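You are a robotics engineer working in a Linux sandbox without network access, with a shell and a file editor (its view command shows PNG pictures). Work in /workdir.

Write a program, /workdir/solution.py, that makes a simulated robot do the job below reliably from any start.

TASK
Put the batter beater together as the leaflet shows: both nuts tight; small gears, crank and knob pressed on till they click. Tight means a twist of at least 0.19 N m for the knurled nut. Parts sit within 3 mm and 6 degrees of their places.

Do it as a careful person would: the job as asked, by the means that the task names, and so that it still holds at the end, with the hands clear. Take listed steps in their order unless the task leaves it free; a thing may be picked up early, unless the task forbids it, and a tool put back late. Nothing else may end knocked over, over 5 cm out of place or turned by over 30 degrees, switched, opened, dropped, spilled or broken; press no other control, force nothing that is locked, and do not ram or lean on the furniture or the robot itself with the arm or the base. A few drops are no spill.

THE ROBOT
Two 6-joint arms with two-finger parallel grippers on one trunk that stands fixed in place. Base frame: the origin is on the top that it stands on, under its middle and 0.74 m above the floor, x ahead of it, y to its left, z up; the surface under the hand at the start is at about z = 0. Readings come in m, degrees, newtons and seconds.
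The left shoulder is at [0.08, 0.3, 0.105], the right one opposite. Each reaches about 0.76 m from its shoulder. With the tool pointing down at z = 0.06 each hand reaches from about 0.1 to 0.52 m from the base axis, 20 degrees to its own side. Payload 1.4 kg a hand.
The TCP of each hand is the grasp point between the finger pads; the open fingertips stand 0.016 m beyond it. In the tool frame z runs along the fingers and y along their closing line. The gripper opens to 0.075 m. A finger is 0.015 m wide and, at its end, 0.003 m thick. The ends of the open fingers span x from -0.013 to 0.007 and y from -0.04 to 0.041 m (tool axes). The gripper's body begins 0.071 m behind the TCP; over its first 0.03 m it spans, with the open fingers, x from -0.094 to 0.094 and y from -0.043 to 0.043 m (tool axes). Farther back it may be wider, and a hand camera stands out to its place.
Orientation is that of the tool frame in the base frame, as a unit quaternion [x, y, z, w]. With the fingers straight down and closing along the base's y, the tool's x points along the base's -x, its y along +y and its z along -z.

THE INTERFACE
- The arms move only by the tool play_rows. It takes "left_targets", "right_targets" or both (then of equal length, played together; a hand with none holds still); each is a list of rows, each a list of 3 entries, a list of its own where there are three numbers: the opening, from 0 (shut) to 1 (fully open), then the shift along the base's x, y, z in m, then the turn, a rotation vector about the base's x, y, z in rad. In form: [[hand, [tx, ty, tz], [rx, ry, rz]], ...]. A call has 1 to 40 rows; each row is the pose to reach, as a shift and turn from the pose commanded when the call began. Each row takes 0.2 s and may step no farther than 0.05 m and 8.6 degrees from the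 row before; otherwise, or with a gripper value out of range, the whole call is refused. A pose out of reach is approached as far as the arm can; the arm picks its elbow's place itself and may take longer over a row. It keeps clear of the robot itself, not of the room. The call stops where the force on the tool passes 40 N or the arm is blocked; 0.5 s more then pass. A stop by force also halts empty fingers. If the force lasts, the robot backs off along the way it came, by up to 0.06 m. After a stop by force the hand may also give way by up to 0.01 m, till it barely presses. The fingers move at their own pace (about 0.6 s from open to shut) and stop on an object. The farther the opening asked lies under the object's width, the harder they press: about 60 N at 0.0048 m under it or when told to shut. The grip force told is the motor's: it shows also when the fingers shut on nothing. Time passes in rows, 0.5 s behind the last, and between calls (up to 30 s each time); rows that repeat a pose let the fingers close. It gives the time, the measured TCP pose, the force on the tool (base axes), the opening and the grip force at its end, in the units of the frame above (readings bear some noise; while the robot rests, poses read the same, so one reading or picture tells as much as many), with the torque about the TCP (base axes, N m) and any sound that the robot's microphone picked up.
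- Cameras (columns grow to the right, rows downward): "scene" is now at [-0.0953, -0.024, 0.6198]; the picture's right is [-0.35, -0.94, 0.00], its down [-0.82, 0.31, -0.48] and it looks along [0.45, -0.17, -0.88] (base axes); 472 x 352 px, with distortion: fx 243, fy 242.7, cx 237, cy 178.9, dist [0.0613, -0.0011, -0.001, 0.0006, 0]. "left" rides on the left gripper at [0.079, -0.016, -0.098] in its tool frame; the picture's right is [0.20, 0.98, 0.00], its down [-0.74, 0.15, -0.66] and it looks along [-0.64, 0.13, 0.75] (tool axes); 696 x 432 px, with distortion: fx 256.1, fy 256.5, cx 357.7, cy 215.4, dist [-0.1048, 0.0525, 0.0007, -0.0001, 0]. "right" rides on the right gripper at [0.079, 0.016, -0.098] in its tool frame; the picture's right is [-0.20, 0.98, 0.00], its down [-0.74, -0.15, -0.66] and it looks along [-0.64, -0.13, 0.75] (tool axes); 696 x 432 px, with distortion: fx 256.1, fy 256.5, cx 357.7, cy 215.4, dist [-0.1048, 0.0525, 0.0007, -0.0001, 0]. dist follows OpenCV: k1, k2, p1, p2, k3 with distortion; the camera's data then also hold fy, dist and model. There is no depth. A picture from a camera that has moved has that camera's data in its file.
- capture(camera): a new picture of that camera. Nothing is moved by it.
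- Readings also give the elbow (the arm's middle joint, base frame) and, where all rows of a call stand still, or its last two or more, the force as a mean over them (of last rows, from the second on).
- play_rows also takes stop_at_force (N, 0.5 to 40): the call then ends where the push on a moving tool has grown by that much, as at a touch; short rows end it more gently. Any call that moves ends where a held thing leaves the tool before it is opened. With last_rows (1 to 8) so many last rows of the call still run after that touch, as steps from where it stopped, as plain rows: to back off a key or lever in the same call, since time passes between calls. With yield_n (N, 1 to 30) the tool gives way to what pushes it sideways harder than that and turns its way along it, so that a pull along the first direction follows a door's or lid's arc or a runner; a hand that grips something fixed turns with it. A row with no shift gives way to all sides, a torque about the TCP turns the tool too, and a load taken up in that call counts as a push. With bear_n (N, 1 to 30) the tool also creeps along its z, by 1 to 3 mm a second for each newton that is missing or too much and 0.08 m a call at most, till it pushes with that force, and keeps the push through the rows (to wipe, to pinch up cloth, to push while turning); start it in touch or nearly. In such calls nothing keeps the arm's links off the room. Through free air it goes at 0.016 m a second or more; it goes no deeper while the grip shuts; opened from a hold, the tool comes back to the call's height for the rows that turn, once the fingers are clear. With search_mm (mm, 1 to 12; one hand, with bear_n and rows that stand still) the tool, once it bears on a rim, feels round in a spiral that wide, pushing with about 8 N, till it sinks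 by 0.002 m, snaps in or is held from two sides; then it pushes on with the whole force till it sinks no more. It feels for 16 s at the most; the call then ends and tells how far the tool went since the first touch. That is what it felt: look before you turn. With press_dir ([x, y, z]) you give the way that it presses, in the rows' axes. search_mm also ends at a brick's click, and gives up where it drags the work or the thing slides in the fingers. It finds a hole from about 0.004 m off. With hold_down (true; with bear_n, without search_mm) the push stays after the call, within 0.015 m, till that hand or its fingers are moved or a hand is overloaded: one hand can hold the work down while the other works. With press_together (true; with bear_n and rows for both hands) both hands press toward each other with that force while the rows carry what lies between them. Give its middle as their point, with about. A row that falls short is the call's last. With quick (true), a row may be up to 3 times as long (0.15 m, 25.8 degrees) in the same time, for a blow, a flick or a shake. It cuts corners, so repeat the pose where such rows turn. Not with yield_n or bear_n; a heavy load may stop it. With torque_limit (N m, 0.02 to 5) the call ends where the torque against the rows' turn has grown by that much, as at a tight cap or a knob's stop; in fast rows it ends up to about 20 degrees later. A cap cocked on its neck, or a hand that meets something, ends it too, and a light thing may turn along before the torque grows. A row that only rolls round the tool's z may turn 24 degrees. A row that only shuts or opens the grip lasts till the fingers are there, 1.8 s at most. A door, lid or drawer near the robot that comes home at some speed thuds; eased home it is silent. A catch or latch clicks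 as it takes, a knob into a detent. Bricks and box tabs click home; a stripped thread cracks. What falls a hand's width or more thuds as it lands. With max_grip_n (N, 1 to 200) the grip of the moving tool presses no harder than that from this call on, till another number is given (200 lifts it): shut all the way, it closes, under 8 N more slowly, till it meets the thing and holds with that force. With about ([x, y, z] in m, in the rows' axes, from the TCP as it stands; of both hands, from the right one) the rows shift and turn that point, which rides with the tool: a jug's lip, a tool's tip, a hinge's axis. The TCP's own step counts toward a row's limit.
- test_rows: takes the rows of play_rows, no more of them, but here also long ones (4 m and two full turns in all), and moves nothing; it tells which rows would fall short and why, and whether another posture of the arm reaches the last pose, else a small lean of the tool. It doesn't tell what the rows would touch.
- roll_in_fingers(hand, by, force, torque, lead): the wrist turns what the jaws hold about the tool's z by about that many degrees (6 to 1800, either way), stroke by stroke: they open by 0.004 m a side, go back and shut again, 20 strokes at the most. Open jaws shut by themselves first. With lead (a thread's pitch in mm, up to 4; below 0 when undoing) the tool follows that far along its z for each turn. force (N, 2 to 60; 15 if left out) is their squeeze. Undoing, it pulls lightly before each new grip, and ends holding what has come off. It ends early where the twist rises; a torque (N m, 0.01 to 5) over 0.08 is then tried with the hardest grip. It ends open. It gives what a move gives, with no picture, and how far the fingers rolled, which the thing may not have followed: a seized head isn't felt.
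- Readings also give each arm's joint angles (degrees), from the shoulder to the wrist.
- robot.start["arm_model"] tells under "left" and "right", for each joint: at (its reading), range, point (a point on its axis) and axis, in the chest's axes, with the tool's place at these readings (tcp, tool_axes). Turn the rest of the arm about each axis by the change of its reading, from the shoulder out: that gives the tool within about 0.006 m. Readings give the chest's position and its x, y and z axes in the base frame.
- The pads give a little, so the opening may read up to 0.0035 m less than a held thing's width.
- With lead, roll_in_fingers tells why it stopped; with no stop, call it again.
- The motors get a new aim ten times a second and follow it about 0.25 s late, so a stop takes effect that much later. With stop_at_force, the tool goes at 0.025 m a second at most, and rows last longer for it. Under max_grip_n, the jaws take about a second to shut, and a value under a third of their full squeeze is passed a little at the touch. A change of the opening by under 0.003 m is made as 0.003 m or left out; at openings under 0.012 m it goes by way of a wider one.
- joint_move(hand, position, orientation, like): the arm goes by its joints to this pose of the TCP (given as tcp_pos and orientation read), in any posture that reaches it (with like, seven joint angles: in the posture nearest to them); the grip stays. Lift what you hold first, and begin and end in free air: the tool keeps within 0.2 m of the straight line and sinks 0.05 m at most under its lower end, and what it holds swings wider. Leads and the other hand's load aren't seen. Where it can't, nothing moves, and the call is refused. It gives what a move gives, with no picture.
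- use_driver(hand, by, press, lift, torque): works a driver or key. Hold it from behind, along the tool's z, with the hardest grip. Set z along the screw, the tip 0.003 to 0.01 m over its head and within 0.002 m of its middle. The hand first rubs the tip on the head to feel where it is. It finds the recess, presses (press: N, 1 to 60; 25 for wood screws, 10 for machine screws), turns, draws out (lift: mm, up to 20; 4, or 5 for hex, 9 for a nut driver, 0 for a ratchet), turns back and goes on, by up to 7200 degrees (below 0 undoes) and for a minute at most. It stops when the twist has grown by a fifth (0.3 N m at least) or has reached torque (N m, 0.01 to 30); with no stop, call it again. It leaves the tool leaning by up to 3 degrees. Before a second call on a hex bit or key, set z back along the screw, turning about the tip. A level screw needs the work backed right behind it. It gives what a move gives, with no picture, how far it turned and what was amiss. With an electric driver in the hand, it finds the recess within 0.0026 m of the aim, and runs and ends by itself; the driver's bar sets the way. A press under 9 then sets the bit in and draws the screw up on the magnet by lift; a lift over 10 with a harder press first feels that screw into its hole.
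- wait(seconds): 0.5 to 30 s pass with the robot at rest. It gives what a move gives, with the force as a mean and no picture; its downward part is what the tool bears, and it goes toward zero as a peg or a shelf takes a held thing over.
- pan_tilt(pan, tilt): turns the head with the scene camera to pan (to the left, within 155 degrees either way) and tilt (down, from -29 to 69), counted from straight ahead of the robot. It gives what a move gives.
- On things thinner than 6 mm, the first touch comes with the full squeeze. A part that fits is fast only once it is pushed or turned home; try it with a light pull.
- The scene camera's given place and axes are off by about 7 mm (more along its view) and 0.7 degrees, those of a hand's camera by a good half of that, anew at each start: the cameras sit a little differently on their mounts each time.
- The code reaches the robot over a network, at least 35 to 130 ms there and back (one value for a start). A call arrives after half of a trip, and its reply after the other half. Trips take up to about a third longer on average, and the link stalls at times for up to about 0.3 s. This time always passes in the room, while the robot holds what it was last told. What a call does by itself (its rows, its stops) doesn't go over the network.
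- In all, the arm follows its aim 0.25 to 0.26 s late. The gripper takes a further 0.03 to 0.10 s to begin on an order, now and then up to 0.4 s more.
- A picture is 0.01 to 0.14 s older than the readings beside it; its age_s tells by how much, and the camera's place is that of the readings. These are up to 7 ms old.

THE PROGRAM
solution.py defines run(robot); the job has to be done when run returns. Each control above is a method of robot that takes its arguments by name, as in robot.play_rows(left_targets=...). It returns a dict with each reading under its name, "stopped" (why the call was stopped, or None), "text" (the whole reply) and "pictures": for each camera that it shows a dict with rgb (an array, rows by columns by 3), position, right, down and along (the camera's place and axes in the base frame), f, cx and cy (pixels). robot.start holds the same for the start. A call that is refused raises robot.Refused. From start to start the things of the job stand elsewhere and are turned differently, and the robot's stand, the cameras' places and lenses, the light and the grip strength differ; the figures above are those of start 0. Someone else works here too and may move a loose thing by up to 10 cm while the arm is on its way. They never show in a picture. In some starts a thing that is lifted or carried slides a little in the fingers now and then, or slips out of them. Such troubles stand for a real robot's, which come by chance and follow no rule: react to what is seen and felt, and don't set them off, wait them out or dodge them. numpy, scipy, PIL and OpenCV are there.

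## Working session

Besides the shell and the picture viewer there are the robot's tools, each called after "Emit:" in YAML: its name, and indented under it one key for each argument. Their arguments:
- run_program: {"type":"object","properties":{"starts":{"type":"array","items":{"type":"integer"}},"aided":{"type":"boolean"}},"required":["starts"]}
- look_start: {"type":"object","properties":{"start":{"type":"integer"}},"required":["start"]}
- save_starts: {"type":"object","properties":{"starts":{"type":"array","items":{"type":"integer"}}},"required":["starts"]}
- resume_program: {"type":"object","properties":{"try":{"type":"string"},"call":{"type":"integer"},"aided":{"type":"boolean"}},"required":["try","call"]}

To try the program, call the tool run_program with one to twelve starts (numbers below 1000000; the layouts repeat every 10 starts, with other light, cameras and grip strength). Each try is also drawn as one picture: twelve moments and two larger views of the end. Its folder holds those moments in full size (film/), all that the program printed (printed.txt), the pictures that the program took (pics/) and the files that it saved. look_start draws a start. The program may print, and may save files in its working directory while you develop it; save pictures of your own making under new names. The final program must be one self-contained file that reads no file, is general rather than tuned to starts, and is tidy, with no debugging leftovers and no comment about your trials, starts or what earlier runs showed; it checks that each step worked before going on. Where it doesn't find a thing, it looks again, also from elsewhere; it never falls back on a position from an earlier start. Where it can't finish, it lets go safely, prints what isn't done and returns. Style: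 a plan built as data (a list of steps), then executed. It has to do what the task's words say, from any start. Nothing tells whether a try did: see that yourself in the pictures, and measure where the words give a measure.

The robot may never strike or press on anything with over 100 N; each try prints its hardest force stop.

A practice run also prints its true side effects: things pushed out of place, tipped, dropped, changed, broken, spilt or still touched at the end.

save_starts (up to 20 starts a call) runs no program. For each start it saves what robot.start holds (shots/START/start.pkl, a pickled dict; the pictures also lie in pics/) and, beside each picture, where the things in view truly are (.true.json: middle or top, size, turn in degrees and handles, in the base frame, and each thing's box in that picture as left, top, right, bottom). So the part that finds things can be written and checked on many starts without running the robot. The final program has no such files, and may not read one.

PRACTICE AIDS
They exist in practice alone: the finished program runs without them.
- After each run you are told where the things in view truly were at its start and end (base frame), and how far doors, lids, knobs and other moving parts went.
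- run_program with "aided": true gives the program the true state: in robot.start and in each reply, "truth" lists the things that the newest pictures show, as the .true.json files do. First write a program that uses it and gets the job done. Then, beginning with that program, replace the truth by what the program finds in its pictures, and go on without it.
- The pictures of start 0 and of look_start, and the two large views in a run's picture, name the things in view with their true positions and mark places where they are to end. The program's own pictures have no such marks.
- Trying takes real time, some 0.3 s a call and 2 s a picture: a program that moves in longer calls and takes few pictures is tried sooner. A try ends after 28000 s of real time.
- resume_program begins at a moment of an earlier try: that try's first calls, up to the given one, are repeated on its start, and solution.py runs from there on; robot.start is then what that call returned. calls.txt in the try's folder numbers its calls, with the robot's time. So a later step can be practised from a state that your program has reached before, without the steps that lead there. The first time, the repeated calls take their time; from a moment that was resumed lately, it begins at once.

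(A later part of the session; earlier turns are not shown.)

```bash
cd /workdir; ls; cat dev/build.sh; wc -l src/*; for s in 54 56 58; do echo == $s; tail -n 25 runs/036_start$s/log.txt | cut -c1-260; done
```

```text
__pycache__
dev
pics
runs
shots
solution.py
src
src_027
src_028
src_029
src_032
src_034
start0
v
#!/bin/bash
# build.sh [extra dev files...] -> solution.py
cd /workdir; cat src/*.py "$@" > solution.py; python3 -m py_compile solution.py
    94 src/a_geometry.py
   283 src/b1_solids.py
    94 src/b2_shapes.py
   154 src/c_kinematics.py
   256 src/d_vision.py
   136 src/e_calibration.py
   225 src/f_robot.py
   200 src/g_room.py
   275 src/h_finding.py
   222 src/i_planning.py
   119 src/j_looking.py
   503 src/k_job.py
    46 src/l_plan.py
  2607 total
== 54
    arm = self.fetch(step)
  File "solution.py", line 2362, in fetch
    self.take(way, thing)
    ~~~~~~~~~^^^^^^^^^^^^
  File "solution.py", line 2645, in g
    r = f(self, *a, **k)
  File "solution.py", line 2300, in take
    arm.set_gap(min(gaps[spare >= min(spare[-1], 4 * MM) - 0.5 * MM][0], WIDEST))
    ~~~~~~~~~~~^^^^^^^^^^^^^^^^^^^^^^^^^^^^^^^^^^^^^^^^^^^^^^^^^^^^^^^^^^^^^^^^^^
  File "solution.py", line 2645, in g
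    r = f(self, *a, **k)
  File "solution.py", line 1208, in set_gap
    self.play([self.aim] * 2, **options)
    ~~~~~~~~~^^^^^^^^^^^^^^^^^^^^^^^^^^^
  File "solution.py", line 2638, in play
    try: return _play(self, path, **o)
                ~~~~~^^^^^^^^^^^^^^^^^
  File "solution.py", line 1122, in play
    reply = self.rig.call("play_rows", **self.targets(some), **options)
  File "solution.py", line 2753, in call2
    if time.time() - Dev.t0 > 1900: raise RuntimeError('out of time')
                                    ^^^^^^^^^^^^^^^^^^^^^^^^^^^^^^^^^
RuntimeError: out of time

[359 t672 r1932] SAVED 
== 56
    ~~~~~~~~~~~~~~~~^^^^^^^^^^^
  File "solution.py", line 2181, in find_things
    self.look_for(kinds, [thing.middle for thing in self.lost])
    ~~~~~~~~~~~~~^^^^^^^^^^^^^^^^^^^^^^^^^^^^^^^^^^^^^^^^^^^^^^
  File "solution.py", line 2645, in g
    r = f(self, *a, **k)
  File "solution.py", line 2645, in g
    r = f(self, *a, **k)
  File "solution.py", line 2645, in g
    r = f(self, *a, **k)
  File "solution.py", line 2163, in look_for
    self.go(arm, *views[:3])
    ~~~~~~~^^^^^^^^^^^^^^^^^
  File "solution.py", line 2107, in go
    if path is not None and arm.follows(path):
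                            ~~~~~~~~~~~^^^^^^
  File "solution.py", line 1113, in follows
    return "short" not in self.rig.call("test_rows", **self.targets(aims[::-1 - len(aims) // 40][::-1]))["text"]
                          ~~~~~~~~~~~~~^^^^^^^^^^^^^^^^^^^^^^^^^^^^^^^^^^^^^^^^^^^^^^^^^^^^^^^^^^^^^^^^^
  File "solution.py", line 2753, in call2
    if time.time() - Dev.t0 > 1900: raise RuntimeError('out of time')
                                    ^^^^^^^^^^^^^^^^^^^^^^^^^^^^^^^^^
RuntimeError: out of time

[409 t830 r1978] SAVED 
== 58
    arm = self.fetch(step)
  File "solution.py", line 2362, in fetch
    self.take(way, thing)
    ~~~~~~~~~^^^^^^^^^^^^
  File "solution.py", line 2645, in g
    r = f(self, *a, **k)
  File "solution.py", line 2303, in take
    arm.poise(pose @ grasp.pose, grasp.touch[None], 1.2 * MM)
    ~~~~~~~~~^^^^^^^^^^^^^^^^^^^^^^^^^^^^^^^^^^^^^^^^^^^^^^^^
  File "solution.py", line 2645, in g
    r = f(self, *a, **k)
  File "solution.py", line 1176, in poise
    self.play(q + self.droop(q) + SHAKING)
    ~~~~~~~~~^^^^^^^^^^^^^^^^^^^^^^^^^^^^^
  File "solution.py", line 2638, in play
    try: return _play(self, path, **o)
                ~~~~~^^^^^^^^^^^^^^^^^
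  File "solution.py", line 1122, in play
    reply = self.rig.call("play_rows", **self.targets(some), **options)
  File "solution.py", line 2753, in call2
    if time.time() - Dev.t0 > 1900: raise RuntimeError('out of time')
                                    ^^^^^^^^^^^^^^^^^^^^^^^^^^^^^^^^^
RuntimeError: out of time

[330 t654 r1901] SAVED 
```

```bash
cd /workdir; for s in 54 56 58; do echo == $s; grep -n "" runs/036_start$s/log.txt | grep -v "File \|\^\^\^\|~~~" | tail -n 70 | head -n 55 | cut -c1-200; done
```

```text
== 54
39:[127 t251 r529]   poise 2x miss 1.6 -> 0.3 h [8.8] bias [ 0.01 -0.05 -0.18 -0.12  0.03  0.15]
40:[128 t253 r531]   dip 1x left -1.5 dq [-0.    5.18  0.17 -0.14  0.11  0.23]
41:[128 t253 r531]   height 45.5 of 55.0 [ 0.6 -0.4 45.6] [-1.8 -1.5  0. ]
42:[128 t253 r531]   height 45.5 of 55.0 [ 0.6 -0.4 45.6] [-1.8 -1.5  0. ]
43:[128 t253 r531]   height 45.5 of 55.0 [ 0.6 -0.4 45.6] [-1.8 -1.5  0. ]
44:[129 t255 r532]   height 26.7 of 55.0 [-0.4 -0.3 26.7] [0.3 0.2 0.2]
45:[130 t256 r534]   height 7.9 of 55.0 [-0.6  0.   7.9] [0.6 0.5 0.2]
46:[131 t258 r536]   height 2.1 of 55.0 [0.6 1.4 2.1] [ 0.5  0.3 -0.5]
47:[131 t258 r536]   height 2.1 of 55.0 [0.6 1.4 2.1] [ 0.5  0.3 -0.5]
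48:[132 t259 r537]   push [-0. -0. -2.] () moved [ 0.6  0.7 -0.1] F [-1.3, 1.2, -1.0] M [-0.01, 0.04, 0.01]
49:[136 t262 r542]   glance beater 1.15 moved [ 0.7 -0.4  0.8] [0.  0.1 0. ] cams l[-0.2  0.8 -0.9] r[ 0.3 -0.8  0.8] | sta0.95 pot1.26
50:[136 t262 r542] CHECK first beater True [ 0.7 -0.4  0.8] [ 0.   0.1 -0. ] stand[199, 120, 82]y174.0t0 beater[592, -194, 57]y-84.0t0 beater[167, 123, 77]y159.0t0
51:[136 t262 r542] SAVED first beater
52:[136 t262 r542] STEP second beater
53:[136 t262 r547] TAKE beater right p40 w11.7 c0.3 at [ 597.8 -172.6   56.9] up 1.00
54:[142 t277 r557]   glance beater 1.56 moved [-1.3  0.9  0.1] [-0.1 -0.3  0. ] cams r[ 0.3 -1.1 -1.7] | 
55:[144 t282 r560]   poise 1x miss 2.2 -> 0.5 h [6.9] bias [ 0.04 -0.19  0.12 -0.16  0.03  0.02]
56:[147 t287 r562]   dip 3x left -1.5 dq [-0.14  0.73  0.31 -0.22 -0.    0.  ]
57:[148 t288 r563]   took gap 10.7 N 58.3 off [-1.4 -0.  -0.8] [-0.  -0.2 -0. ]
58:[150 t289 r566]   glance beater 1.47 moved [-1.1 -0.1  0.5] [-0.1  0.2  0.4] cams r[0. 0. 0.] | 
59:[152 t299 r579] DROP second beater at [-28.1 -22.7  85. ] [11. -6.  0.]
60:[153 t300 r580] PRINT second beater: the right arm cannot go straight to where it is needed <put_on>thread>line
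61:[153 t300 r580]   NOT HELD gap 30.7
62:[154 t301 r581]   push [-0. -0. -2.] () moved [-1.2 -0.9 -2.2] F [0.7, 1.8, 0.5] M [0.0, 0.01, 0.01]
63:[155 t303 r581] LOOK FOR ['beater'] ([array([0.22, 0.16, 0.15])],)
64:[216 t396 r1090]   LOOKED 61 calls; lacks [] [('beater', [175.1, 157.4, 68.3], np.float64(0.68))]
65:[216 t396 r1090]   TRUTH stand[199, 120, 82]y174.0t0 beater[185, 152, 67]y0.0t48 beater[167, 123, 77]y153.0t0 pot[199, 120, 59]y174.0t0
66:[216 t396 r1090] STEP second beater
67:[216 t396 r1094] TAKE beater left p-30 w11.7 c3.7 at [175.1 157.4  68.3] up 0.68
68:[220 t430 r1112]   glance beater 0.99 moved [ 0.2 -0.7  0. ] [ 0.2 -0.6  2.1] cams l[ 0.3  0.6 -0.8] | sta0.93 pot1.21 bea0.82
69:[220 t430 r1113]   glance beater 0.99 moved [ 0.3 -0.9 -0. ] [ 0.1 -0.6  2.3] cams l[ 0.4  0.5 -0.8] | sta0.93 pot1.21 bea0.82
70:[220 t430 r1114]   glance beater 1.00 moved [ 0.3 -0.9 -0. ] [ 0.1 -0.7  2.3] cams l[ 0.4  0.5 -0.8] | sta0.93 pot1.21 bea0.82
71:[222 t437 r1119]   poise 1x miss 1.5 -> 1.1 h [9.4] bias [-0.06  0.04  0.01  0.05  0.13  0.13]
72:[224 t440 r1122]   dip 2x left -0.1 dq [-0.22  4.28 -0.29 -0.72  0.03 -0.09]
73:[225 t441 r1123]   NOT HELD gap 0.0
74:[227 t444 r1125] PRINT second beater: the beater is not where it was <put_on>fetch>take
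75:[227 t444 r1125] LOOK FOR ['beater'] ([array([0.18, 0.16, 0.07])],)
76:[287 t532 r1509]   LOOKED 60 calls; lacks [] [('beater', [178.6, 153.8, 61.2], np.float64(0.46))]
77:[287 t532 r1509]   TRUTH stand[199, 120, 82]y174.0t0 beater[190, 149, 57]y-7.0t65 beater[166, 123, 77]y162.0t0 pot[198, 120, 59]y174.0t0
78:[287 t532 r1509] STEP second beater
79:[287 t532 r1533] TAKE beater left p-60 w5.8 c4.3 at [178.6 153.8  61.2] up 0.46
80:[291 t566 r1552]   glance beater 0.80 moved [ 0.1 -0.5  0. ] [-0.  -0.2  0.5] cams l[ 0.7  0.3 -0.3] | sta0.92 pot1.15 bea1.18
81:[291 t566 r1553]   glance beater 0.80 moved [ 0.1 -0.6  0. ] [-0.  -0.2  0.6] cams l[ 0.7  0.3 -0.3] | sta0.92 pot1.15 bea1.18
82:[291 t566 r1553]   glance beater 0.39 moved [ 14.1 -12.9   0. ] [-0.  -0.   1.9] cams l[ 0.6  0.3 -0.3] | sta0.92 pot1.15 bea1.10
83:[295 t580 r1569]   poise 3x miss 3.8 -> 8.6 h [25.] bias [-0.25  1.15  1.31 -0.78 -1.17  0.18]
84:[296 t581 r1571]   dip 1x left -2.1 dq [ 0.1   9.4   0.68 -2.79 -1.87 -0.19]
85:[297 t582 r1572]   NOT HELD gap 0.0
86:[299 t585 r1576] PRINT second beater: the beater is not where it was <put_on>fetch>take
87:[299 t585 r1576] LOOK FOR ['beater'] ([array([0.18, 0.15, 0.06])],)
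88:[359 t672 r1910]   LOOKED 60 calls; lacks [] [('beater', [237.9, 155.4, 34.7], np.float64(-0.4))]
89:[359 t672 r1910]   TRUTH stand[199, 120, 82]y174.0t0 beater[193, 146, 53]y2.0t69 beater[167, 122, 77]y160.0t0 pot[199, 119, 59]y174.0t0
90:[359 t672 r1910] STEP second beater
91:[359 t672 r1932] TAKE beater left p80 w5.8 c5.0 at [237.9 155.4  34.7] up -0.40
92:[359 t672 r1932] Traceback (most recent call last):
94:    job.do(step); save(job, step.name)
== 56
42:[173 t355 r749]   glance beater 1.46 moved [0.2 0.  0.2] [-0.2 -0.  -0.1] cams r[0. 0. 0.] | 
43:[179 t367 r776]   glance beater 1.36 moved [-0.7 -0.1  0. ] [ 0.1  0.4 -0.2] cams l[-1.4 -0.4 -0.4] r[ 1.  -0.2  0.1] | sta0.93 pot1.14
44:[182 t378 r789]   poise 3x miss 3.6 -> 0.9 h [8.4] bias [ 0.2  -0.15 -0.12 -0.19  0.17  0.09]
45:[184 t378 r792]   glance beater 1.37 moved [ 0.1  0.  -0.1] [-0.1 -0.2 -0.1] cams l[-0.5 -0.3 -0.7] r[-0.2  0.4  0.1] | sta0.92 pot1.13
46:[185 t383 r797]   poise 1x miss 2.5 -> 0.8 h [8.6] bias [ 0.24 -0.21 -0.1  -0.23  0.14  0.11]
47:[187 t383 r801]   glance beater 1.40 moved [ 0.  -0.   0.1] [-0.   0.2 -0.1] cams l[-0.6 -0.4 -0.7] r[0.2 0.3 0. ] | sta0.97 pot1.12
48:[188 t388 r806]   poise 1x miss 1.3 -> 0.5 h [9.] bias [ 0.23 -0.22 -0.07 -0.28  0.15  0.03]
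49:[189 t390 r807]   dip 1x left 0.0 dq [ 0.08  2.84  0.03 -0.13  0.03 -0.12]
50:[189 t390 r807]   height 47.0 of 55.0 [-0.4  0.4 47. ] [0.4 1.2 0.1]
51:[189 t390 r807]   height 47.0 of 55.0 [-0.4  0.4 47. ] [0.4 1.2 0.1]
52:[189 t390 r808]   height 47.0 of 55.0 [-0.4  0.4 47. ] [0.4 1.2 0.1]
53:[190 t391 r809]   height 25.4 of 55.0 [-0.1 -0.3 25.4] [ 0.1 -0.  -0.2]
54:[191 t393 r812]   height 5.0 of 55.0 [0.8 0.4 5. ] [-0.1 -0.2  0.3]
55:[192 t394 r813]   height 2.0 of 55.0 [ 1.3 -0.3  2. ] [-0.2 -0.5  0.1]
56:[192 t394 r813]   height 2.0 of 55.0 [ 1.3 -0.3  2. ] [-0.2 -0.5  0.1]
57:[193 t395 r815]   push [-0. -0. -2.] () moved [-0.5 -0.  -0.1] F [1.1, 0.6, 1.8] M [-0.03, -0.05, 0.01]
58:[197 t398 r820]   glance beater 1.21 moved [0.3 0.3 0.6] [0.5 0.1 0. ] cams l[-0.7 -0.1 -0.5] r[ 0.3  0.  -0.2] | sta0.96 pot1.10
59:[197 t398 r820] CHECK first beater True [0.3 0.3 0.6] [ 0.5  0.1 -0. ] stand[268, -64, 82]y70.0t0 beater[279, -33, 77]y85.0t0
60:[197 t398 r820] SAVED first beater
61:[197 t398 r820] STEP second beater
62:[197 t398 r861] TAKE beater right p130 w11.7 c3.9 at [ 456.8 -583.    17.2] up -0.20
63:[203 t428 r882]   glance beater 1.06 moved [-0.3  0.5 -0.1] [0.2 0.  0.1] cams r[ 0.3 -0.5  1.6] | 
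64:[203 t428 r882]   glance beater 1.07 moved [-0.4  1.  -0.1] [0.2 0.  0. ] cams r[ 0.2 -0.3  1.4] | 
65:[203 t428 r883]   glance beater 1.07 moved [-0.4  1.  -0.1] [0.2 0.  0.1] cams r[ 0.2 -0.2  1.5] | 
66:[205 t433 r886]   poise 1x miss 1.2 -> 0.6 h [4.4] bias [-0.02 -0.39  0.12 -0.03  0.07  0.2 ]
67:[208 t438 r889]   dip 3x left 1.3 dq [-0.06  0.55 -0.34  0.2   0.01  0.11]
68:[209 t439 r890]   took gap 10.6 N 54.2 off [1.5 0.1 0.9] [0.3 0.  0.1]
69:[211 t441 r893]   glance beater 1.26 moved [-0.3  0.3 -1. ] [-0.5  1.  -0.3] cams r[0. 0. 0.] | 
70:[211 t441 r893] PUT DOWN [141.   40.1  29.9] [ 28.9 126.4 100.5]
71:[216 t457 r922]   push [-0. -0. -2.] () moved [-1.  -0.1 -0.2] F [0.6, 1.2, 0.9] M [-0.07, -0.03, -0.01]
72:[218 t460 r931] TAKE beater left p70 w11.7 c1.1 at [165.   90.   17.1] up -0.22
73:[224 t476 r948]   glance beater 1.16 moved [ 0.8 -2.6 -0.2] [ 0.  -0.   0.8] cams l[-0.2  0.4  0.8] | 
74:[226 t481 r951]   poise 1x miss 6.9 -> 0.7 h [8.1] bias [-0.03 -0.08 -0.06  0.16  0.04 -0.05]
75:[227 t482 r952]   dip 1x left -0.1 dq [-0.22  2.8   0.03 -0.   -0.   -0.  ]
76:[228 t484 r953]   took gap 10.6 N 54.2 off [-0.4 -0.  -0.4] [-0.  -0.1 -0.2]
77:[230 t485 r956]   glance beater 1.58 moved [-0.   0.2  1.1] [ 0.1  0.9 -0.1] cams l[0. 0. 0.] | 
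78:[232 t494 r972] DROP second beater at [-31.4  16.5  85. ] [  9. -18.   0.]
79:[235 t497 r975] PRINT second beater: staged drop <put_on>thread
80:[235 t497 r975]   NOT HELD gap 0.0
81:[236 t499 r976]   push [-0. -0. -2.] () moved [-0.8  4.2 -5.7] F [-0.4, 0.6, 0.8] M [-0.06, -0.05, 0.04]
82:[238 t501 r977] LOOK FOR ['beater'] ([array([ 0.24, -0.1 ,  0.16])],)
83:[301 t612 r1415]   LOOKED 63 calls; lacks [] [('beater', [250.8, -632.3, 12.1], np.float64(-0.14))]
84:[301 t612 r1415]   TRUTH stand[268, -64, 82]y70.0t0 beater[225, -43, 76]y-135.0t29 beater[278, -33, 77]y81.0t0 pot[267, -64, 59]y-110.0t0
85:[301 t612 r1415] STEP second beater
86:[301 t612 r1419] TAKE beater right p80 w5.8 c3.5 at [ 250.8 -632.3   12.1] up -0.14
87:[305 t647 r1437]   glance beater 0.20 moved [-0.6 -3.4  0. ] [-0.  -0.   0.3] cams r[ 1.   1.6 -0.8] | 
88:[305 t647 r1437]   glance beater 0.33 moved [-6.1 -9.4  0.1] [ 0.   0.  -2.7] cams r[ 0.9  0.9 -0.7] | 
89:[305 t647 r1437]   glance beater 0.36 moved [ -7.  -10.3   0. ] [-0.   0.  -2.4] cams r[ 0.2  0.2 -0.1] | 
90:[305 t647 r1437] PRINT second beater: the beater is not where it was <put_on>fetch>take>go_over
91:[305 t647 r1437] LOOK FOR ['beater'] ([array([ 0.25, -0.63,  0.01])],)
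92:[359 t730 r1679]   LOOKED 54 calls; lacks ['beater'] []
93:[359 t730 r1679]   TRUTH stand[268, -64, 82]y70.0t0 beater[225, -43, 76]y-135.0t29 beater[278, -33, 77]y81.0t0 pot[267, -64, 59]y-110.0t0
94:[359 t730 r1679] LOOK FOR ['beater'] ([array([ 0.25, -0.63,  0.01])],)
95:[409 t830 r1978]   LOOKED 50 calls; lacks ['beater'] []
96:[409 t830 r1978]   TRUTH stand[268, -64, 82]y70.0t0 beater[225, -43, 76]y-135.0t29 beater[278, -33, 77]y81.0t0 pot[267, -64, 59]y-110.0t0
== 58
16:[90 t175 r489]   height 75.0 of 80.8 [-0.7 -0.3 74.1] [-1.3  0.6 -0.2]
17:[90 t175 r489]   height 75.0 of 80.8 [-0.7 -0.3 74.1] [-1.3  0.6 -0.2]
18:[90 t175 r489]   height 75.0 of 80.8 [-0.7 -0.3 74.1] [-1.3  0.6 -0.2]
19:[91 t177 r491]   height 54.8 of 80.8 [ 0.9  0.3 54.7] [ 0.1 -0.1  0.1]
20:[92 t178 r492]   height 35.4 of 80.8 [-0.9 -0.2 35.3] [ 0.3 -0.1  0.3]
21:[93 t180 r494]   height 14.8 of 80.8 [ 1.1  0.4 14.6] [-0.1 -0.1 -0.2]
22:[94 t182 r496]   height 2.1 of 80.8 [1.3 1.2 2. ] [ 0.1  0.  -0.3]
23:[94 t182 r496]   height 2.1 of 80.8 [1.3 1.2 2. ] [ 0.1  0.  -0.3]
24:[95 t183 r497]   push [-0. -0. -2.] () moved [-0.4  0.9 -0.8] F [-0.4, -1.2, -0.6] M [-0.06, 0.18, 0.02]
25:[99 t186 r502]   glance pot 1.16 moved [-0.3  0.5 -0.1] [-0.3 -0.2 -0.4] cams l[-0.8  0.1  1.1] r[ 1.  -0.4 -0.6] | sta0.92
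26:[99 t186 r502] CHECK pot True [-0.3  0.5 -0.1] [-0.3 -0.2 -0.4] pot[318, 240, 59]y90.0t0
27:[99 t186 r502] SAVED pot
28:[99 t186 r502] STEP first beater
29:[99 t186 r514] TAKE beater left p30 w11.7 c0.2 at [470.9 258.2  56.8] up 1.00
30:[105 t202 r525]   glance beater 1.56 moved [0.1 0.2 0. ] [ 0.1 -0.2  0. ] cams l[-0.2 -0.2 -0.2] | 
31:[107 t208 r529]   poise 1x miss 2.1 -> 0.6 h [7.2] bias [-0.05 -0.07 -0.11  0.08 -0.05 -0.08]
32:[109 t211 r531]   dip 2x left -1.2 dq [ 0.01  1.27 -0.08  0.12 -0.    0.11]
33:[110 t212 r532]   took gap 10.9 N 57.0 off [-1.1 -0.  -1.3] [ 0.  -0.3 -0.2]
34:[112 t214 r534]   glance beater 1.59 moved [-0.9  0.2  0.6] [ 0.3  0.4 -0.2] cams l[0. 0. 0.] | 
35:[114 t218 r541] DROP first beater at [ 2.7 31.3 85. ] [11. 24.  0.]
36:[117 t221 r543] PRINT first beater: staged drop <put_on>thread
37:[117 t221 r543]   NOT HELD gap 0.0
38:[118 t223 r543]   push [-0. -0. -2.] () moved [-0.8 -0.8 -1.1] F [0.2, -1.1, -0.5] M [0.02, -0.03, -0.02]
39:[120 t226 r545] LOOK FOR ['beater'] ([array([0.35, 0.2 , 0.17])],)
40:[182 t315 r1014]   LOOKED 62 calls; lacks [] [('beater', [468.9, 148.2, 56.9], np.float64(1.0)), ('beater', [334.7, 204.5, 73.7], np.float64(0.87))]
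41:[182 t315 r1014]   TRUTH stand[318, 240, 82]y-90.0t0 beater[322, 216, 73]y47.0t30 beater[459, 166, 57]y8.0t0 pot[318, 240, 59]y90.0t0
42:[182 t315 r1014] STEP first beater
43:[182 t315 r1021] TAKE beater left p50 w11.7 c0.8 at [334.7 204.5  73.7] up 0.87
44:[186 t351 r1040]   glance beater 1.09 moved [-0.3 -1.2  0.1] [ 0.   0.  -0.5] cams l[-0.6  0.2  0.3] | sta0.44 pot1.37
45:[186 t351 r1040]   glance beater 1.09 moved [-0.4 -1.5  0.1] [ 0.   0.1 -0.6] cams l[-0.6 -0.   0.2] | sta0.44 pot1.37
46:[186 t351 r1041]   glance beater 1.09 moved [-0.4 -1.6  0.1] [ 0.  -0.1 -0.2] cams l[-0.6 -0.1  0.3] | sta0.44 pot1.37
47:[188 t357 r1044]   poise 1x miss 1.1 -> 0.6 h [9.] bias [ 0.02 -0.05  0.07 -0.1  -0.06  0.07]
48:[189 t359 r1045]   dip 1x left -1.6 dq [ 0.32  2.46 -0.21  0.25  0.01 -0.01]
49:[190 t360 r1046]   NOT HELD gap 0.0
50:[192 t363 r1048] PRINT first beater: the beater is not where it was <put_on>fetch>take
51:[192 t363 r1048] LOOK FOR ['beater'] ([array([0.33, 0.2 , 0.07])],)
52:[253 t468 r1467]   LOOKED 61 calls; lacks [] [('beater', [468.9, 148.2, 56.9], np.float64(1.0)), ('beater', [347.4, 216.1, 35.2], np.float64(-0.04))]
53:[253 t468 r1467]   TRUTH stand[318, 240, 82]y-90.0t0 beater[459, 166, 57]y8.0t0 pot[318, 240, 59]y90.0t0
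54:[253 t468 r1467] STEP first beater
55:[253 t468 r1490] TAKE beater left p-80 w11.7 c6.8 at [347.4 216.1  35.2] up -0.04
56:[257 t502 r1508]   glance beater 0.56 moved [ 0.6 -0.2 -0. ] [-0.   0.1  2.8] cams l[-0.5  0.1  0.8] | sta0.84 pot0.86
57:[257 t502 r1508]   glance beater 0.63 moved [2.9 3.3 0. ] [0.  0.  4.4] cams l[-0.4 -0.1  0.8] | sta0.84 pot0.86
58:[257 t502 r1509]   glance beater 0.63 moved [ 3.6  4.4 -0. ] [-0.   0.1  4.5] cams l[-0.3  0.   0.8] | sta0.84 pot0.86
59:[259 t508 r1513]   poise 1x miss 3.9 -> 1.1 h [8.] bias [ 0.07 -0.01 -0.08 -0.06  0.15  0.04]
60:[260 t510 r1514]   dip 1x left 1.0 dq [ 0.13  1.55 -0.13  0.21  0.02 -0.  ]
61:[261 t516 r1520]   NOT HELD gap 15.8
62:[263 t519 r1522] PRINT first beater: the beater is not where it was <put_on>fetch>take
63:[263 t519 r1522] LOOK FOR ['beater'] ([array([0.35, 0.22, 0.04])],)
64:[325 t618 r1878]   LOOKED 62 calls; lacks ['beater'] [('beater', [468.9, 148.2, 56.9], np.float64(1.0))]
65:[325 t618 r1878]   TRUTH stand[318, 240, 82]y-90.0t0 beater[459, 166, 57]y8.0t0 pot[319, 240, 59]y90.0t0
66:[325 t618 r1878] STEP first beater
67:[325 t618 r1881] TAKE beater left p20 w11.7 c0.9 at [468.9 148.2  56.9] up 1.00
68:[329 t652 r1900]   glance beater 1.31 moved [ 0.4 -0.4  0. ] [ 0.  -0.1  0. ] cams l[-0.2  0.2 -0.1] | 
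69:[330 t654 r1901] Traceback (most recent call last):
71:    job.do(step); save(job, step.name)
```

```bash
cd /workdir; cat src/k_job.py src/l_plan.py
```

```text
# ---------------------------------------------------------------- doing the job

SURVEY = ((45, 31, 60, 80, 57, -108), (72, -40, 129, 83, 54, -99), (41, 6, 77, 76, 2, -107), (-51, -18, 97, 74, 20, -81),
          (61, 3, 66, 83, -5, 95), (4, -22, 126, 17, -59, 107), (-50, 35, 55, 66, -51, 108), (-28, 14, 78, 85, -60, 76),
          (-62, 0, 100, 71, -48, 101), (-67, -23, 106, 84, -19, 111), (-47, -19, 102, 83, -27, 19))
FEELING = [np.array([(0, 0, -6), (0, 0, -8)] + [(x, y, -7) for x, y in offsets]) * MM
           for offsets in ([], [(3, 0), (-3, 0), (0, 3), (0, -3)], [(4, 4), (-4, -4), (-4, 4), (4, -4)])]
LOOKOUTS = ((0.2, 0.05), (0.42, 0.05), (0.45, 0.28), (0.42, 0.48), (0.22, 0.45), (0.3, 0.25))
PERCHES = np.array([0, 12, 24]) * MM
RING = carry(turns(2, np.arange(8) * np.pi / 4), X)
THREAD, PITCH = 7 * MM, 1 * MM
HOME, FAST = 2.2 * MM, 3.2 * MM
TIGHT = 0.36
HARDEST = 200
TRIES, SEARCHES = 8, 9


class Lost(Trouble):
    """A thing is not where it was thought to be."""

    def __init__(self, thing):
        super().__init__(f"the {thing.kind} is not where it was")
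        self.thing = thing


class Job:
    """Carries out the steps of a plan.

    built holds the parts that are done, by their steps' names; threaded is a part that is on its pins but not yet home,
    wound how far it has been screwed down at most, and tight whether it was felt to get tight; lost are the things that
    have to be looked for again.
    """

    def __init__(self, robot):
        self.rig = Rig(robot)
        self.room, self.arms = Room(self.rig), list(self.rig.arms.values())
        self.built, self.threaded, self.wound, self.tight = {}, None, 0, False
        self.lost, self.searches = [], 0

    # ---- moving

    def go(self, arm, *goals):
        """Takes an arm to the first of some joint vectors to which there is a way."""
        space = self.room.space(arm)
        for space.extra, goal in itertools.product((space.extra, 0.02, 0.04), goals):
            path = space.way(goal)
            if path is not None and arm.follows(path):
                return arm.move(path)
        raise Trouble(f"the {arm.hand} arm finds no way")

    def park(self, *arms):
        for arm in sorted(arms, key=lambda arm: -arm.tool[2, 3]):
            if np.abs(arm.q - arm.mirrored(PARKED)).max() > 5 * DEG:
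                self.go(arm, arm.mirrored(PARKED))

    # ---- finding things

    def survey(self):
        """Looks round with all cameras, calibrates the arms and finds the things."""
        rig, room, pictures = self.rig, self.room, []
        for arm in self.arms:
            arm.move([arm.q - 28 * DEG * SHOULDER])
        self.park(*self.arms)
        for arm in self.arms:
            for degrees in SURVEY:
                path = room.space(arm).way(arm.mirrored(degrees))
                if path is not None:
                    arm.move(path)
                    pictures.append(rig.capture(arm.hand))
            self.park(arm)
        pictures += self.head_pictures()
        room.unseen, room.far_side = 0, 0.72
        calibration = Calibration(rig.chains, pictures)
        calibration.by_landmarks()
        Search(room, pictures).find(["stand"])
        if not room.lacks("stand"):
            calibration.level_by(room.first("stand"))
        for kinds in (LARGE, SMALL, SMALL):
            if any(map(room.lacks, kinds)):
                Search(room, pictures).find(kinds)
                calibration.by_things(room.things)
        landmarks = calibration.landmarks.points([picture.pose for picture in pictures])
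        room.leaflets, room.clutter = Search(room, pictures).clutter(landmarks)

    def head_pictures(self):
        for pan, tilt in ((-28, 58), (28, 58), (0, 55)):
            self.rig.call("pan_tilt", pan=pan, tilt=tilt)
            yield self.rig.capture("scene")

    def look_for(self, kinds, near=()):
        """Looks for missing things from new viewpoints: closely round some places, and over the whole table."""
        room, pictures = self.room, []
        self.park(*self.arms)
        room.unseen = max(SHAPES[kind].height for kind in kinds) + (0.05 if "stand" in kinds else 0)
        try:
            for arm in self.arms:
                spots = [((x, arm.chain.side * y, 0), 0.3) for x, y in LOOKOUTS] + [(place, 0.19) for place in near] * 3
                for number, (spot, distance) in enumerate(spots):
                    eyes = [picture.pose[:3, 3] for picture in pictures[-1 - number % 2:]]
                    patch = spot * (X + Y) + 0.4 * distance * RING
                    views = viewpoints(room.space(arm), patch, [], eyes, (distance, distance + 0.12), (45, 85))
                    with contextlib.suppress(Trouble):
                        self.go(arm, *views[:3])
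                        pictures.append(self.rig.capture(arm.hand))
                self.park(arm)
        finally:
            room.unseen = 0
        for some in (LARGE, SMALL):
            Search(room, pictures).find([kind for kind in some if kind in kinds], PERCHES)

    def find_things(self, needed):
        """Finds again what was lost, and makes sure of the stand and of a loose thing of the kind that is needed."""
        room = self.room
        room.things = [thing for thing in room.things if thing not in self.lost]
        room.missed += [copy.copy(thing) for thing in self.lost]
        for look in range(3):
            kinds = list(filter(room.lacks, LOOKS))
            urgent = room.lacks("stand") or not room.loose(needed)
            if kinds and self.searches < SEARCHES and (urgent or not look and (self.lost or not self.built)):
                self.searches += 1
                self.look_for(kinds, [thing.middle for thing in self.lost])
        self.lost = []
        for kind in ("stand", needed):
            if not room.loose(kind):
                raise Trouble(f"no {kind} was found")
        self.built["stand"] = room.first("stand")

    def watch(self, watcher, step, rise):
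        """Brings an arm's camera to where it sees a step's pins at some height, also past what the other arm holds."""
        arm, seat = self.rig.other(watcher), self.seat(step)
        tips = carry(shift(rise * Z) @ seat, step.holes)
        points = (tips[:, None, None] + 0.009 * RING[:, None] + np.array([-0.009, 0.004])[:, None] * Z).reshape(-1, 3)
        solids = [moved_solids(other.shape.solids, other.pose) for other in self.built.values()]
        solids.append(moved_solids(gripper(arm.gap).solids, arm.tool))
        space = self.room.space(watcher)
        if arm.load:
            solids.append(moved_solids(arm.load.shape.solids, arm.tool @ arm.load.grip))
            sweep = arm.chain.reach(np.array([shift(height * Z) @ seat @ inv(arm.load.grip) for height in (0, step.travel + 0.03)]))
            for q in sweep[slack(sweep) > 0]:
                space.keep_from(q)
        near = 0.09 + 0.6 * np.ptp(tips, axis=0).max()
        self.go(watcher, *viewpoints(space, points, solids, [arm.eye], (near, near + 0.18), (12, 70))[:6])

    def seat(self, step):
        return self.built[step.on].pose @ step.seat

    def on_stand(self, thing):
        stand = self.built["stand"]
        return (np.abs(carry(inv(stand.pose), thing.middle)) < stand.shape.cloud.max(axis=0))[:2].all()

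    def glance(self, pictures, focus):
        """Some pictures, fitted to the beater as far as it is built."""
        glance = Glance(self.rig, pictures, focus)
        glance.add_built(list(self.built.values()))
        return glance

    def pictures(self, *arms):
        return [self.rig.capture(arm.hand) for arm in arms]

    def held(self, arm, glance, doubt):
        """Finds in a glance how a part lies in the fingers; looks wider if it seems to have slid."""
        thing = arm.load
        if not arm.holds():
            raise Lost(thing)
        clearness, fit = glance.best(thing, [(handicap, functools.partial(Glance.add_held, arm=arm, doubt=doubt))
                                             for doubt, handicap in ((doubt, 0), (5, 0.15), (10, 0.27))])
        if clearness < 0.2:
            raise Lost(thing)
        thing.grip = inv(arm.tool) @ fit.where(thing, arm)
        return fit

    def sight(self, arm, step):
        """Looks at a held part and its pins; gives its seat as the arm has to take it."""
        glance = self.glance(self.pictures(*self.arms), carry(arm.tool @ arm.load.grip, step.holes))
        glance = self.held(arm, glance, 1.5)
        if max(glance.clearness(thing) for thing in self.built.values() if thing.kind in LARGE) < 0.45:
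            raise Lost(self.built["stand"]) if len(self.built) == 1 and not self.threaded else Trouble("the beater does not show")
        if step.on == "crank" and glance.clearness(self.built["crank"]) < 0.5:
            raise Trouble("the crank does not show")
        glance.update(self.built.values())
        return glance.where(self.built[step.on], arm) @ step.seat

    def gauge(self, step, pictures, heights, play, least):
        """Finds the threaded part, at least so clearly, near one of some heights above its seat; gives its height and the glance."""
        thing, base = self.threaded, self.built[step.on]

        def add(fit, height):
            fit.add_seated(thing, base, step.seat @ shift(height * Z), np.array([MM, MM, 2.5 * MM, DEG, DEG, DEG]) * play)
            fit.swing(thing)

        glance = self.glance(pictures, carry(self.seat(step), step.holes))
        clearness, fit = glance.best(thing, [(0, functools.partial(add, height=height)) for height in heights])
        offset = (inv(fit.where(base) @ step.seat) @ fit.where(thing))[:3, 3]
        if clearness < least or np.linalg.norm(offset[:2]) > 4 * MM or offset[2] < -4 * MM:
            raise Lost(thing)
        fit.update([thing, *self.built.values()])
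        return offset[2], fit

    def is_home(self, step):
        """Whether the threaded part is down on its seat; looks from other sides too if it does not show."""
        thing = self.threaded
        heights = np.arange(0, np.clip(thing.pose[2, 3] - self.seat(step)[2, 3], 0, step.travel) + 4 * MM, 7 * MM)
        for watcher in (None, *self.arms):
            with contextlib.suppress(Trouble):
                if watcher:
                    self.watch(watcher, step, thing.shape.height)
                    heights = np.arange(0, step.travel, 7 * MM)
                return self.gauge(step, self.pictures(*self.arms), heights, 1.4, 0.75)[0] < (FAST if step.fastening else HOME)
        self.threaded = None
        raise Trouble(f"the {step.name} does not show on its pins")

    # ---- handling parts

    def go_over(self, arm, thing):
        """Brings a hand over a thing and looks at it, again if it lay aside; gives its pose as the arm has to take it."""
        for _ in range(3):
            self.go(arm, arm.chain.reach(shift(ABOVE * Z) @ thing.pose @ arm.grasp.pose))
            expected = carry(thing.pose, arm.grasp.place)
            glance = Glance(self.rig, self.pictures(arm), [expected])
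            if self.on_stand(thing):
                glance.add_built(list(self.built.values()))
            clearness, glance = glance.best(thing, [(handicap, functools.partial(Glance.add_lying, thing=thing, doubt=doubt * MM))
                                                    for doubt, handicap in ((2, 0), (5, 0.05), (11, 0.15))])
            if clearness < 0.57:
                raise Lost(thing)
            thing.pose = glance.where(thing)
            if np.linalg.norm(carry(thing.pose, arm.grasp.place) - expected) < 7 * MM:
                break
        return glance.where(thing, arm)

    def take(self, way, thing):
        """Goes over a thing, looks at it and shuts the fingers on it."""
        arm, grasp = way.arm, way.grasp
        self.park(self.rig.other(arm))
        thing.pose, arm.grasp = thing.pose @ way.relabel, grasp
        space = self.room.space(arm, [thing], parked=True)
        q = arm.chain.solve(thing.pose @ grasp.pose)[None]
        gaps = grasp.span + np.array([14, 11, 8, 6]) * MM
        spare = np.array([space.margins(q, gap)[1, 0] for gap in gaps])
        arm.set_gap(min(gaps[spare >= min(spare[-1], 4 * MM) - 0.5 * MM][0], WIDEST))
        pose = self.go_over(arm, thing)
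        arm.line(shift(1.5 * HOVER * Z) @ pose @ grasp.pose)
        arm.poise(pose @ grasp.pose, grasp.touch[None], 1.2 * MM)
        if arm.dip(grasp.touch, carry(pose @ grasp.pose, grasp.touch)[2], 3) > 3.5 * MM:
            arm.line(shift(ABOVE * Z) @ arm.tool)
            raise Trouble(f"the fingers met something on their way to the {thing.kind}")
        arm.set_gap(0, max_grip_n=HARDEST)
        grip = inv(arm.tool) @ pose
        if not arm.holds():
            arm.set_gap(max(grasp.span, arm.gap) + 8 * MM)
            arm.line(shift(ABOVE * Z) @ arm.tool)
            raise Lost(thing)
        thing.grip = shift((grasp.touch - carry(grip @ grasp.pose, grasp.touch)) * Y) @ grip
        arm.load, arm.bias = thing, np.zeros(6)

    def lift(self, arm):
        """Lifts what an arm has taken, out of the pot if it was there, and looks how it lies in the fingers."""
        arm.line(shift(ABOVE * (2 if self.room.in_pot(arm.load) else 1) * Z) @ arm.tool)
        self.held(arm, Glance(self.rig, self.pictures(arm), carry(arm.tool, [arm.grasp.touch])), 2)

    def let_go(self, arm):
        """Takes the strain off an arm, opens its fingers and lifts it clear."""
        thing = arm.load
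        with contextlib.suppress(Trouble):
            arm.push(arm.grasp.touch, -2 * Z)
        arm.load, arm.bias, thing.grip, thing.pose = None, np.zeros(6), None, arm.tool @ thing.grip
        arm.set_gap(max(arm.grasp.span, arm.gap) + 9 * MM)
        arm.line(shift(ABOVE * Z) @ arm.tool)

    def put_down(self, arm, pose):
        thing = arm.load
        self.go(arm, arm.chain.reach(shift(ABOVE * Z) @ pose @ inv(thing.grip)))
        arm.line(shift(4 * MM * Z) @ pose @ inv(thing.grip))
        arm.line(shift(-2.5 * MM * Z) @ pose @ inv(thing.grip), 2 * MM)
        self.let_go(arm)
        thing.pose = pose

    def free_hands(self):
        """Leaves a threaded part on its pins and puts any other back where it was; notes one that has slipped out."""
        for arm in (arm for arm in self.arms if arm.load):
            thing = arm.load
            if thing is self.threaded:
                self.let_go(arm)
            elif arm.holds():
                with contextlib.suppress(Trouble):
                    arm.line(shift(0.02 * Z) @ arm.tool)
                self.put_down(arm, thing.pose)
            else:
                self.lost = list({*self.lost, thing})
                with contextlib.suppress(Trouble):
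                    self.let_go(arm)

    def fetch(self, step):
        """Takes up the part for a step in a grasp that suits its seat, putting it down in between if need be."""
        base, loose = self.built[step.on], self.room.loose(step.kind)
        things = list(filter(self.on_stand, loose)) or loose
        for _ in range(4):
            options = [(plan_carry(self.room, thing, step, base.pose @ seat), thing, seat) for thing in things for seat in step.seats]
            way, thing, step.seat = min(options, key=lambda option: option[0].cost)
            if np.isinf(way.cost):
                break
            self.take(way, thing)
            self.lift(way.arm)
            if way.last:
                return way.arm
            self.put_down(way.arm, way.end)
            things = [thing]
        raise Lost(thing)

    def retake(self, step):
        """Takes hold again of the part that is on its pins but not home."""
        way = plan_hold(self.room, self.threaded, step)
        if np.isinf(way.cost):
            raise Trouble(f"the {step.name} cannot be taken again")
        self.take(way, self.threaded)
        with contextlib.suppress(Trouble):
            self.watch(self.rig.other(way.arm), step, step.travel)
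        return way.arm

    # ---- putting parts on

    def height(self, arm, step, seat):
        """How far a held part's holes are above where they belong."""
        return np.max((carry(arm.tool @ arm.load.grip, step.holes) - carry(seat, step.holes))[:, 2])

    def astray(self, arm, step, seat):
        """How far a held part's holes are beside the lines of their pins."""
        return np.linalg.norm((carry(arm.tool @ arm.load.grip, step.holes) - carry(seat, step.holes))[:, :2], axis=1).max()

    def thread(self, arm, step):
        """Brings a held part's holes onto the tips of their pins; gives its seat as the arm has to take it."""
        thing, middle = arm.load, step.holes.mean(axis=0)
        over = shift((step.travel + 1.5 * HOVER) * Z)
        self.go(arm, arm.chain.reach(over @ self.seat(step) @ inv(thing.grip), carry(thing.grip, middle)))
        with contextlib.suppress(Trouble):
            self.watch(self.rig.other(arm), step, step.travel)
        for feeling in FEELING:
            for look in range(3):
                seat = self.sight(arm, step)
                pose, holes = shift((step.travel - 1 * MM) * Z) @ seat @ inv(thing.grip), carry(thing.grip, step.holes)
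                if look and arm.miss(pose, holes) < 1.3 * MM:
                    break
                arm.poise(pose, holes, 0.9 * MM)
            pivot = carry(thing.grip, middle)
            arm.dip(pivot, carry(seat, middle)[2] + step.travel - 8 * MM)
            for offset in feeling:
                if self.height(arm, step, seat) < step.travel - step.bite:
                    break
                arm.rub(shift(offset) @ pose, pivot)
            if self.height(arm, step, seat) < step.travel - step.bite and self.astray(arm, step, seat) < 4.5 * MM:
                return seat
            arm.line(over @ seat @ inv(thing.grip), pivot=pivot)
        raise Trouble(f"the {step.name} does not go onto its pins")

    def lower(self, arm, step, seat):
        """Slides a held part down its pins till it rests, and rubs it on where it catches."""
        grip, catches = arm.load.grip, 0
        pivot, height = carry(grip, step.holes.mean(axis=0)), self.height(arm, step, seat)
        while height > 2.5 * MM:
            aim = max(height - 22 * MM, -5 * MM)
            arm.line(shift(aim * Z) @ seat @ inv(grip), 5 * MM, pivot)
            height = self.height(arm, step, seat)
            while height > aim + 7.5 * MM:
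                if catches == 6:
                    return
                catches += 1
                depth = (5 if step.twist else 3 + 2.5 * catches) * MM
                arm.rub(shift((height - depth) * Z) @ seat @ inv(grip), pivot, step.twist * (-1) ** catches)
                height, before = self.height(arm, step, seat), height
                if height < before - 2.5 * MM:
                    break

    def press(self, arm, step, seat):
        """Presses a held part down harder and harder, wiggling it so that it does not jam, till it clicks or the hand slides off."""
        hole = carry(arm.load.grip, step.holes[0])
        for force in range(5, 51, 3):
            arm.push(hole, -force * Z)
            if force > 12 and not self.rig.clicked:
                arm.play(arm.aim + WIGGLING)
            slid = self.height(arm, step, seat) < -8 * MM or self.astray(arm, step, seat) > 12 * MM
            if self.rig.clicked or slid or arm.force > 33:
                return

    def stroke(self, arm, seat):
        """The angles through which an arm can turn what it holds clockwise on a seat."""
        angles, space = np.arange(0, 211, 7.5) * DEG, self.room.space(arm, parked=True)
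        poses = seat @ turns(2, -angles) @ arm.grasp.pose
        free = np.min([space.clearance(arm.chain.solve(shift(rise * Z) @ poses)) for rise in (0, THREAD)], axis=0) > 0
        return angles[:max(np.argmin(np.r_[free[4:], False]) + 4, 5)]

    def screw(self, arm, step, seat):
        """Runs a nut down stroke by stroke, looking at it before each, and tightens it."""
        thing, grasp, snug = arm.load, arm.grasp, False
        height, before = min(self.height(arm, step, seat), THREAD), np.inf
        arm.line(shift((height - 1 * MM) * Z) @ seat @ inv(thing.grip), 5 * MM, grasp.touch)
        self.park(self.rig.other(arm))
        angles = self.stroke(arm, seat)
        for _ in range(int(2 * THREAD / PITCH * 2 * np.pi / angles[-1])):
            arm.set_gap(grasp.span + 11 * MM)
            path = arm.chain.reach(shift(height * Z) @ seat @ turns(2, -angles) @ grasp.pose, grasp.touch)
            arm.move(path[np.abs(path - arm.q).sum(axis=1).argmin()::-2], quick=True)
            height, glance = self.gauge(step, self.pictures(arm), [height], 0.5, 0.5)
            if height < THREAD - self.wound - 3.5 * MM:
                self.let_go(arm)
                thing.pose, self.threaded = self.seat(step) @ thing.shape.overturn, None
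                raise Trouble(f"the {step.name} slid past its thread, so it is upside down")
            seat = glance.where(self.built[step.on], arm) @ step.seat
            poses = shift(height * Z) @ seat @ turns(2, -angles) @ grasp.pose
            arm.line(poses[0], pivot=grasp.touch)
            poses[:, 2, 3] -= np.minimum(angles / (30 * DEG), 1) * 2 * MM
            path, advance = arm.chain.reach(poses[1:], grasp.touch), PITCH * angles[-1] / (2 * np.pi)
            self.wound += advance
            if height < FAST and (snug or height > before - 0.1 * MM):
                self.tight = self.tighten(arm, path)
                if self.tight:
                    return
            else:
                snug = not self.run_down(arm, path)
            before, height = height, max(height - advance, 0)
        raise Trouble(f"the {step.name} does not get tight")

    def run_down(self, arm, path):
        """Turns a nut with a grip so light that it would slip before it did harm; tells whether it ran freely."""
        arm.set_gap(0, max_grip_n=15)
        try:
            arm.move(path, torque_limit=0.15)
        except Stopped:
            return False
        return arm.twist < 0.2

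    def tighten(self, arm, path):
        """Turns a nut a little at a time with the hardest grip; tells whether the twist got high enough."""
        arm.set_gap(0, max_grip_n=HARDEST)
        twists = [0]
        for q in path:
            arm.move([q])
            twists.append(arm.twist)
            if np.mean(twists[-2:]) > TIGHT:
                return True
        return False

    # ---- whole steps

    def fasten(self, arm, step, seat):
        {None: self.lower, "press": self.press, "screw": self.screw}[step.fastening](arm, step, seat)
        self.let_go(arm)

    def put_on(self, step):
        """Fetches a step's part and puts it on its pins; fastens it too if the grasp suits that."""
        arm = self.fetch(step)
        self.rig.clicked = self.tight = False
        seat = self.thread(arm, step)
        self.threaded, self.wound = arm.load, 0
        if step.fastening == "press":
            arm.line(shift(1 * MM * Z) @ seat @ inv(arm.load.grip), 5 * MM, carry(arm.load.grip, step.holes[0]))
            suits = pressing_costs(arm.chain, arm.tool, arm.grasp.place, seat) <= 1
        else:
            suits = not step.fastening or self.stroke(arm, seat)[-1] > 65 * DEG
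        if suits:
            self.fasten(arm, step, seat)
        else:
            self.let_go(arm)

    def is_done(self, step):
        """Whether the threaded part is seen on its seat, and was heard to click or felt to get tight where the step asks for that."""
        return self.is_home(step) and {None: True, "press": self.rig.clicked, "screw": self.tight}[step.fastening]

    def attempt(self, step):
        """One go at a step, from wherever the last one has left its part."""
        if not self.threaded:
            self.put_on(step)
        if not self.is_done(step):
            arm = self.retake(step)
            self.fasten(arm, step, self.sight(arm, step))
            if not self.is_done(step):
                raise Trouble(f"the {step.name} is not yet fast on its seat")
        thing, self.threaded = self.threaded, None
        thing.base, thing.seat, self.built[step.name] = self.built[step.on], step.seat, thing

    def do(self, step):
        """Tries a step till it is seen to be done."""
        for _ in range(TRIES):
            for arm in self.arms:
                arm.grasp = arm.load and arm.grasp
            try:
                self.free_hands()
                self.find_things(step.kind)
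                return self.attempt(step)
            except (Trouble, ValueError) as trouble:
                print(f"{step.name}: {trouble}")
                if isinstance(trouble, Lost) and trouble.thing is not self.threaded:
                    self.lost = list({*self.lost, trouble.thing})
                for arm in (arm for arm in self.arms if arm.grasp):
                    PARTS[step.kind].distrust(arm.grasp)
        raise Trouble(f"the {step.name} could not be put on")

    def finish(self):
        """Empties the hands and takes them away from the work."""
        for action in (self.free_hands, *(functools.partial(self.park, arm) for arm in self.arms * 2)):
            with contextlib.suppress(Trouble, ValueError):
                action()


# ---------------------------------------------------------------- the plan

class Step:
    """One part to put on, in mm: what carries it, where its seat is on that, and how far it slides along its pins.

    holes are the points of the part that meet the pins' tips first; bearings are the ways in which it may point.
    """

    def __init__(self, name, kind, on, at, travel, holes=((0, 0, 0),), fastening=None, bite=4, twist=0, bearings=(0,)):
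        self.name, self.kind, self.on, self.fastening = name, kind, on, fastening
        self.seats = shift(np.array(at) * MM) @ turns(2, np.array(bearings) * DEG)
        self.seat, self.holes = self.seats[0], np.array(holes) * MM
        self.travel, self.bite, self.twist = travel * MM, bite * MM, twist * DEG


PLAN = [
    Step("pot", "pot", "stand", (0, 0, 15.8), 80.8, [(*at, 67.7) for at in POSTS]),
    Step("first beater", "beater", "pot", (*SHAFTS[0], 4), 55),
    Step("second beater", "beater", "pot", (*SHAFTS[1], 4), 55),
    Step("bridge", "bridge", "stand", (0, 0, 111.7), 52.6, [(*at, 0) for at in POSTS]),
    Step("first small gear", "small gear", "first beater", (0, 0, 100.5), 13.2, fastening="press"),
    Step("second small gear", "small gear", "second beater", (0, 0, 100.5), 13.2, fastening="press"),
    Step("drive gear", "drive gear", "bridge", (0, 0, 8), 14.5, bite=3, twist=20),
    Step("first sleeve", "sleeve", "stand", (*POSTS[0], 119.7), 44.6),
    Step("second sleeve", "sleeve", "stand", (*POSTS[1], 119.7), 44.6),
    Step("cover", "cover", "stand", (0, 0, 140.5), 23.8, [(*at, 0) for at in POSTS]),
    Step("first nut", "nut", "stand", (*POSTS[0], 147.9), 16.4, fastening="screw"),
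    Step("second nut", "nut", "stand", (*POSTS[1], 147.9), 16.4, fastening="screw"),
    Step("crank", "crank", "drive gear", (0, 0, 35.8), 9.2, fastening="press", bite=3, bearings=(8, 188)),
    Step("knob", "knob", "crank", (*CRANK_PIN, 11.1), 18.7, fastening="press"),
]


def run(robot):
    job = Job(robot)
    try:
        job.survey()
        for step in PLAN:
            job.do(step)
    except (Trouble, ValueError) as trouble:
        print(f"Stopping: {trouble}.")
    job.finish()
    undone = [step.name for step in PLAN if step.name not in job.built]
    print(f"Not done: {', '.join(undone)}." if undone else "The batter beater is put together.")
```

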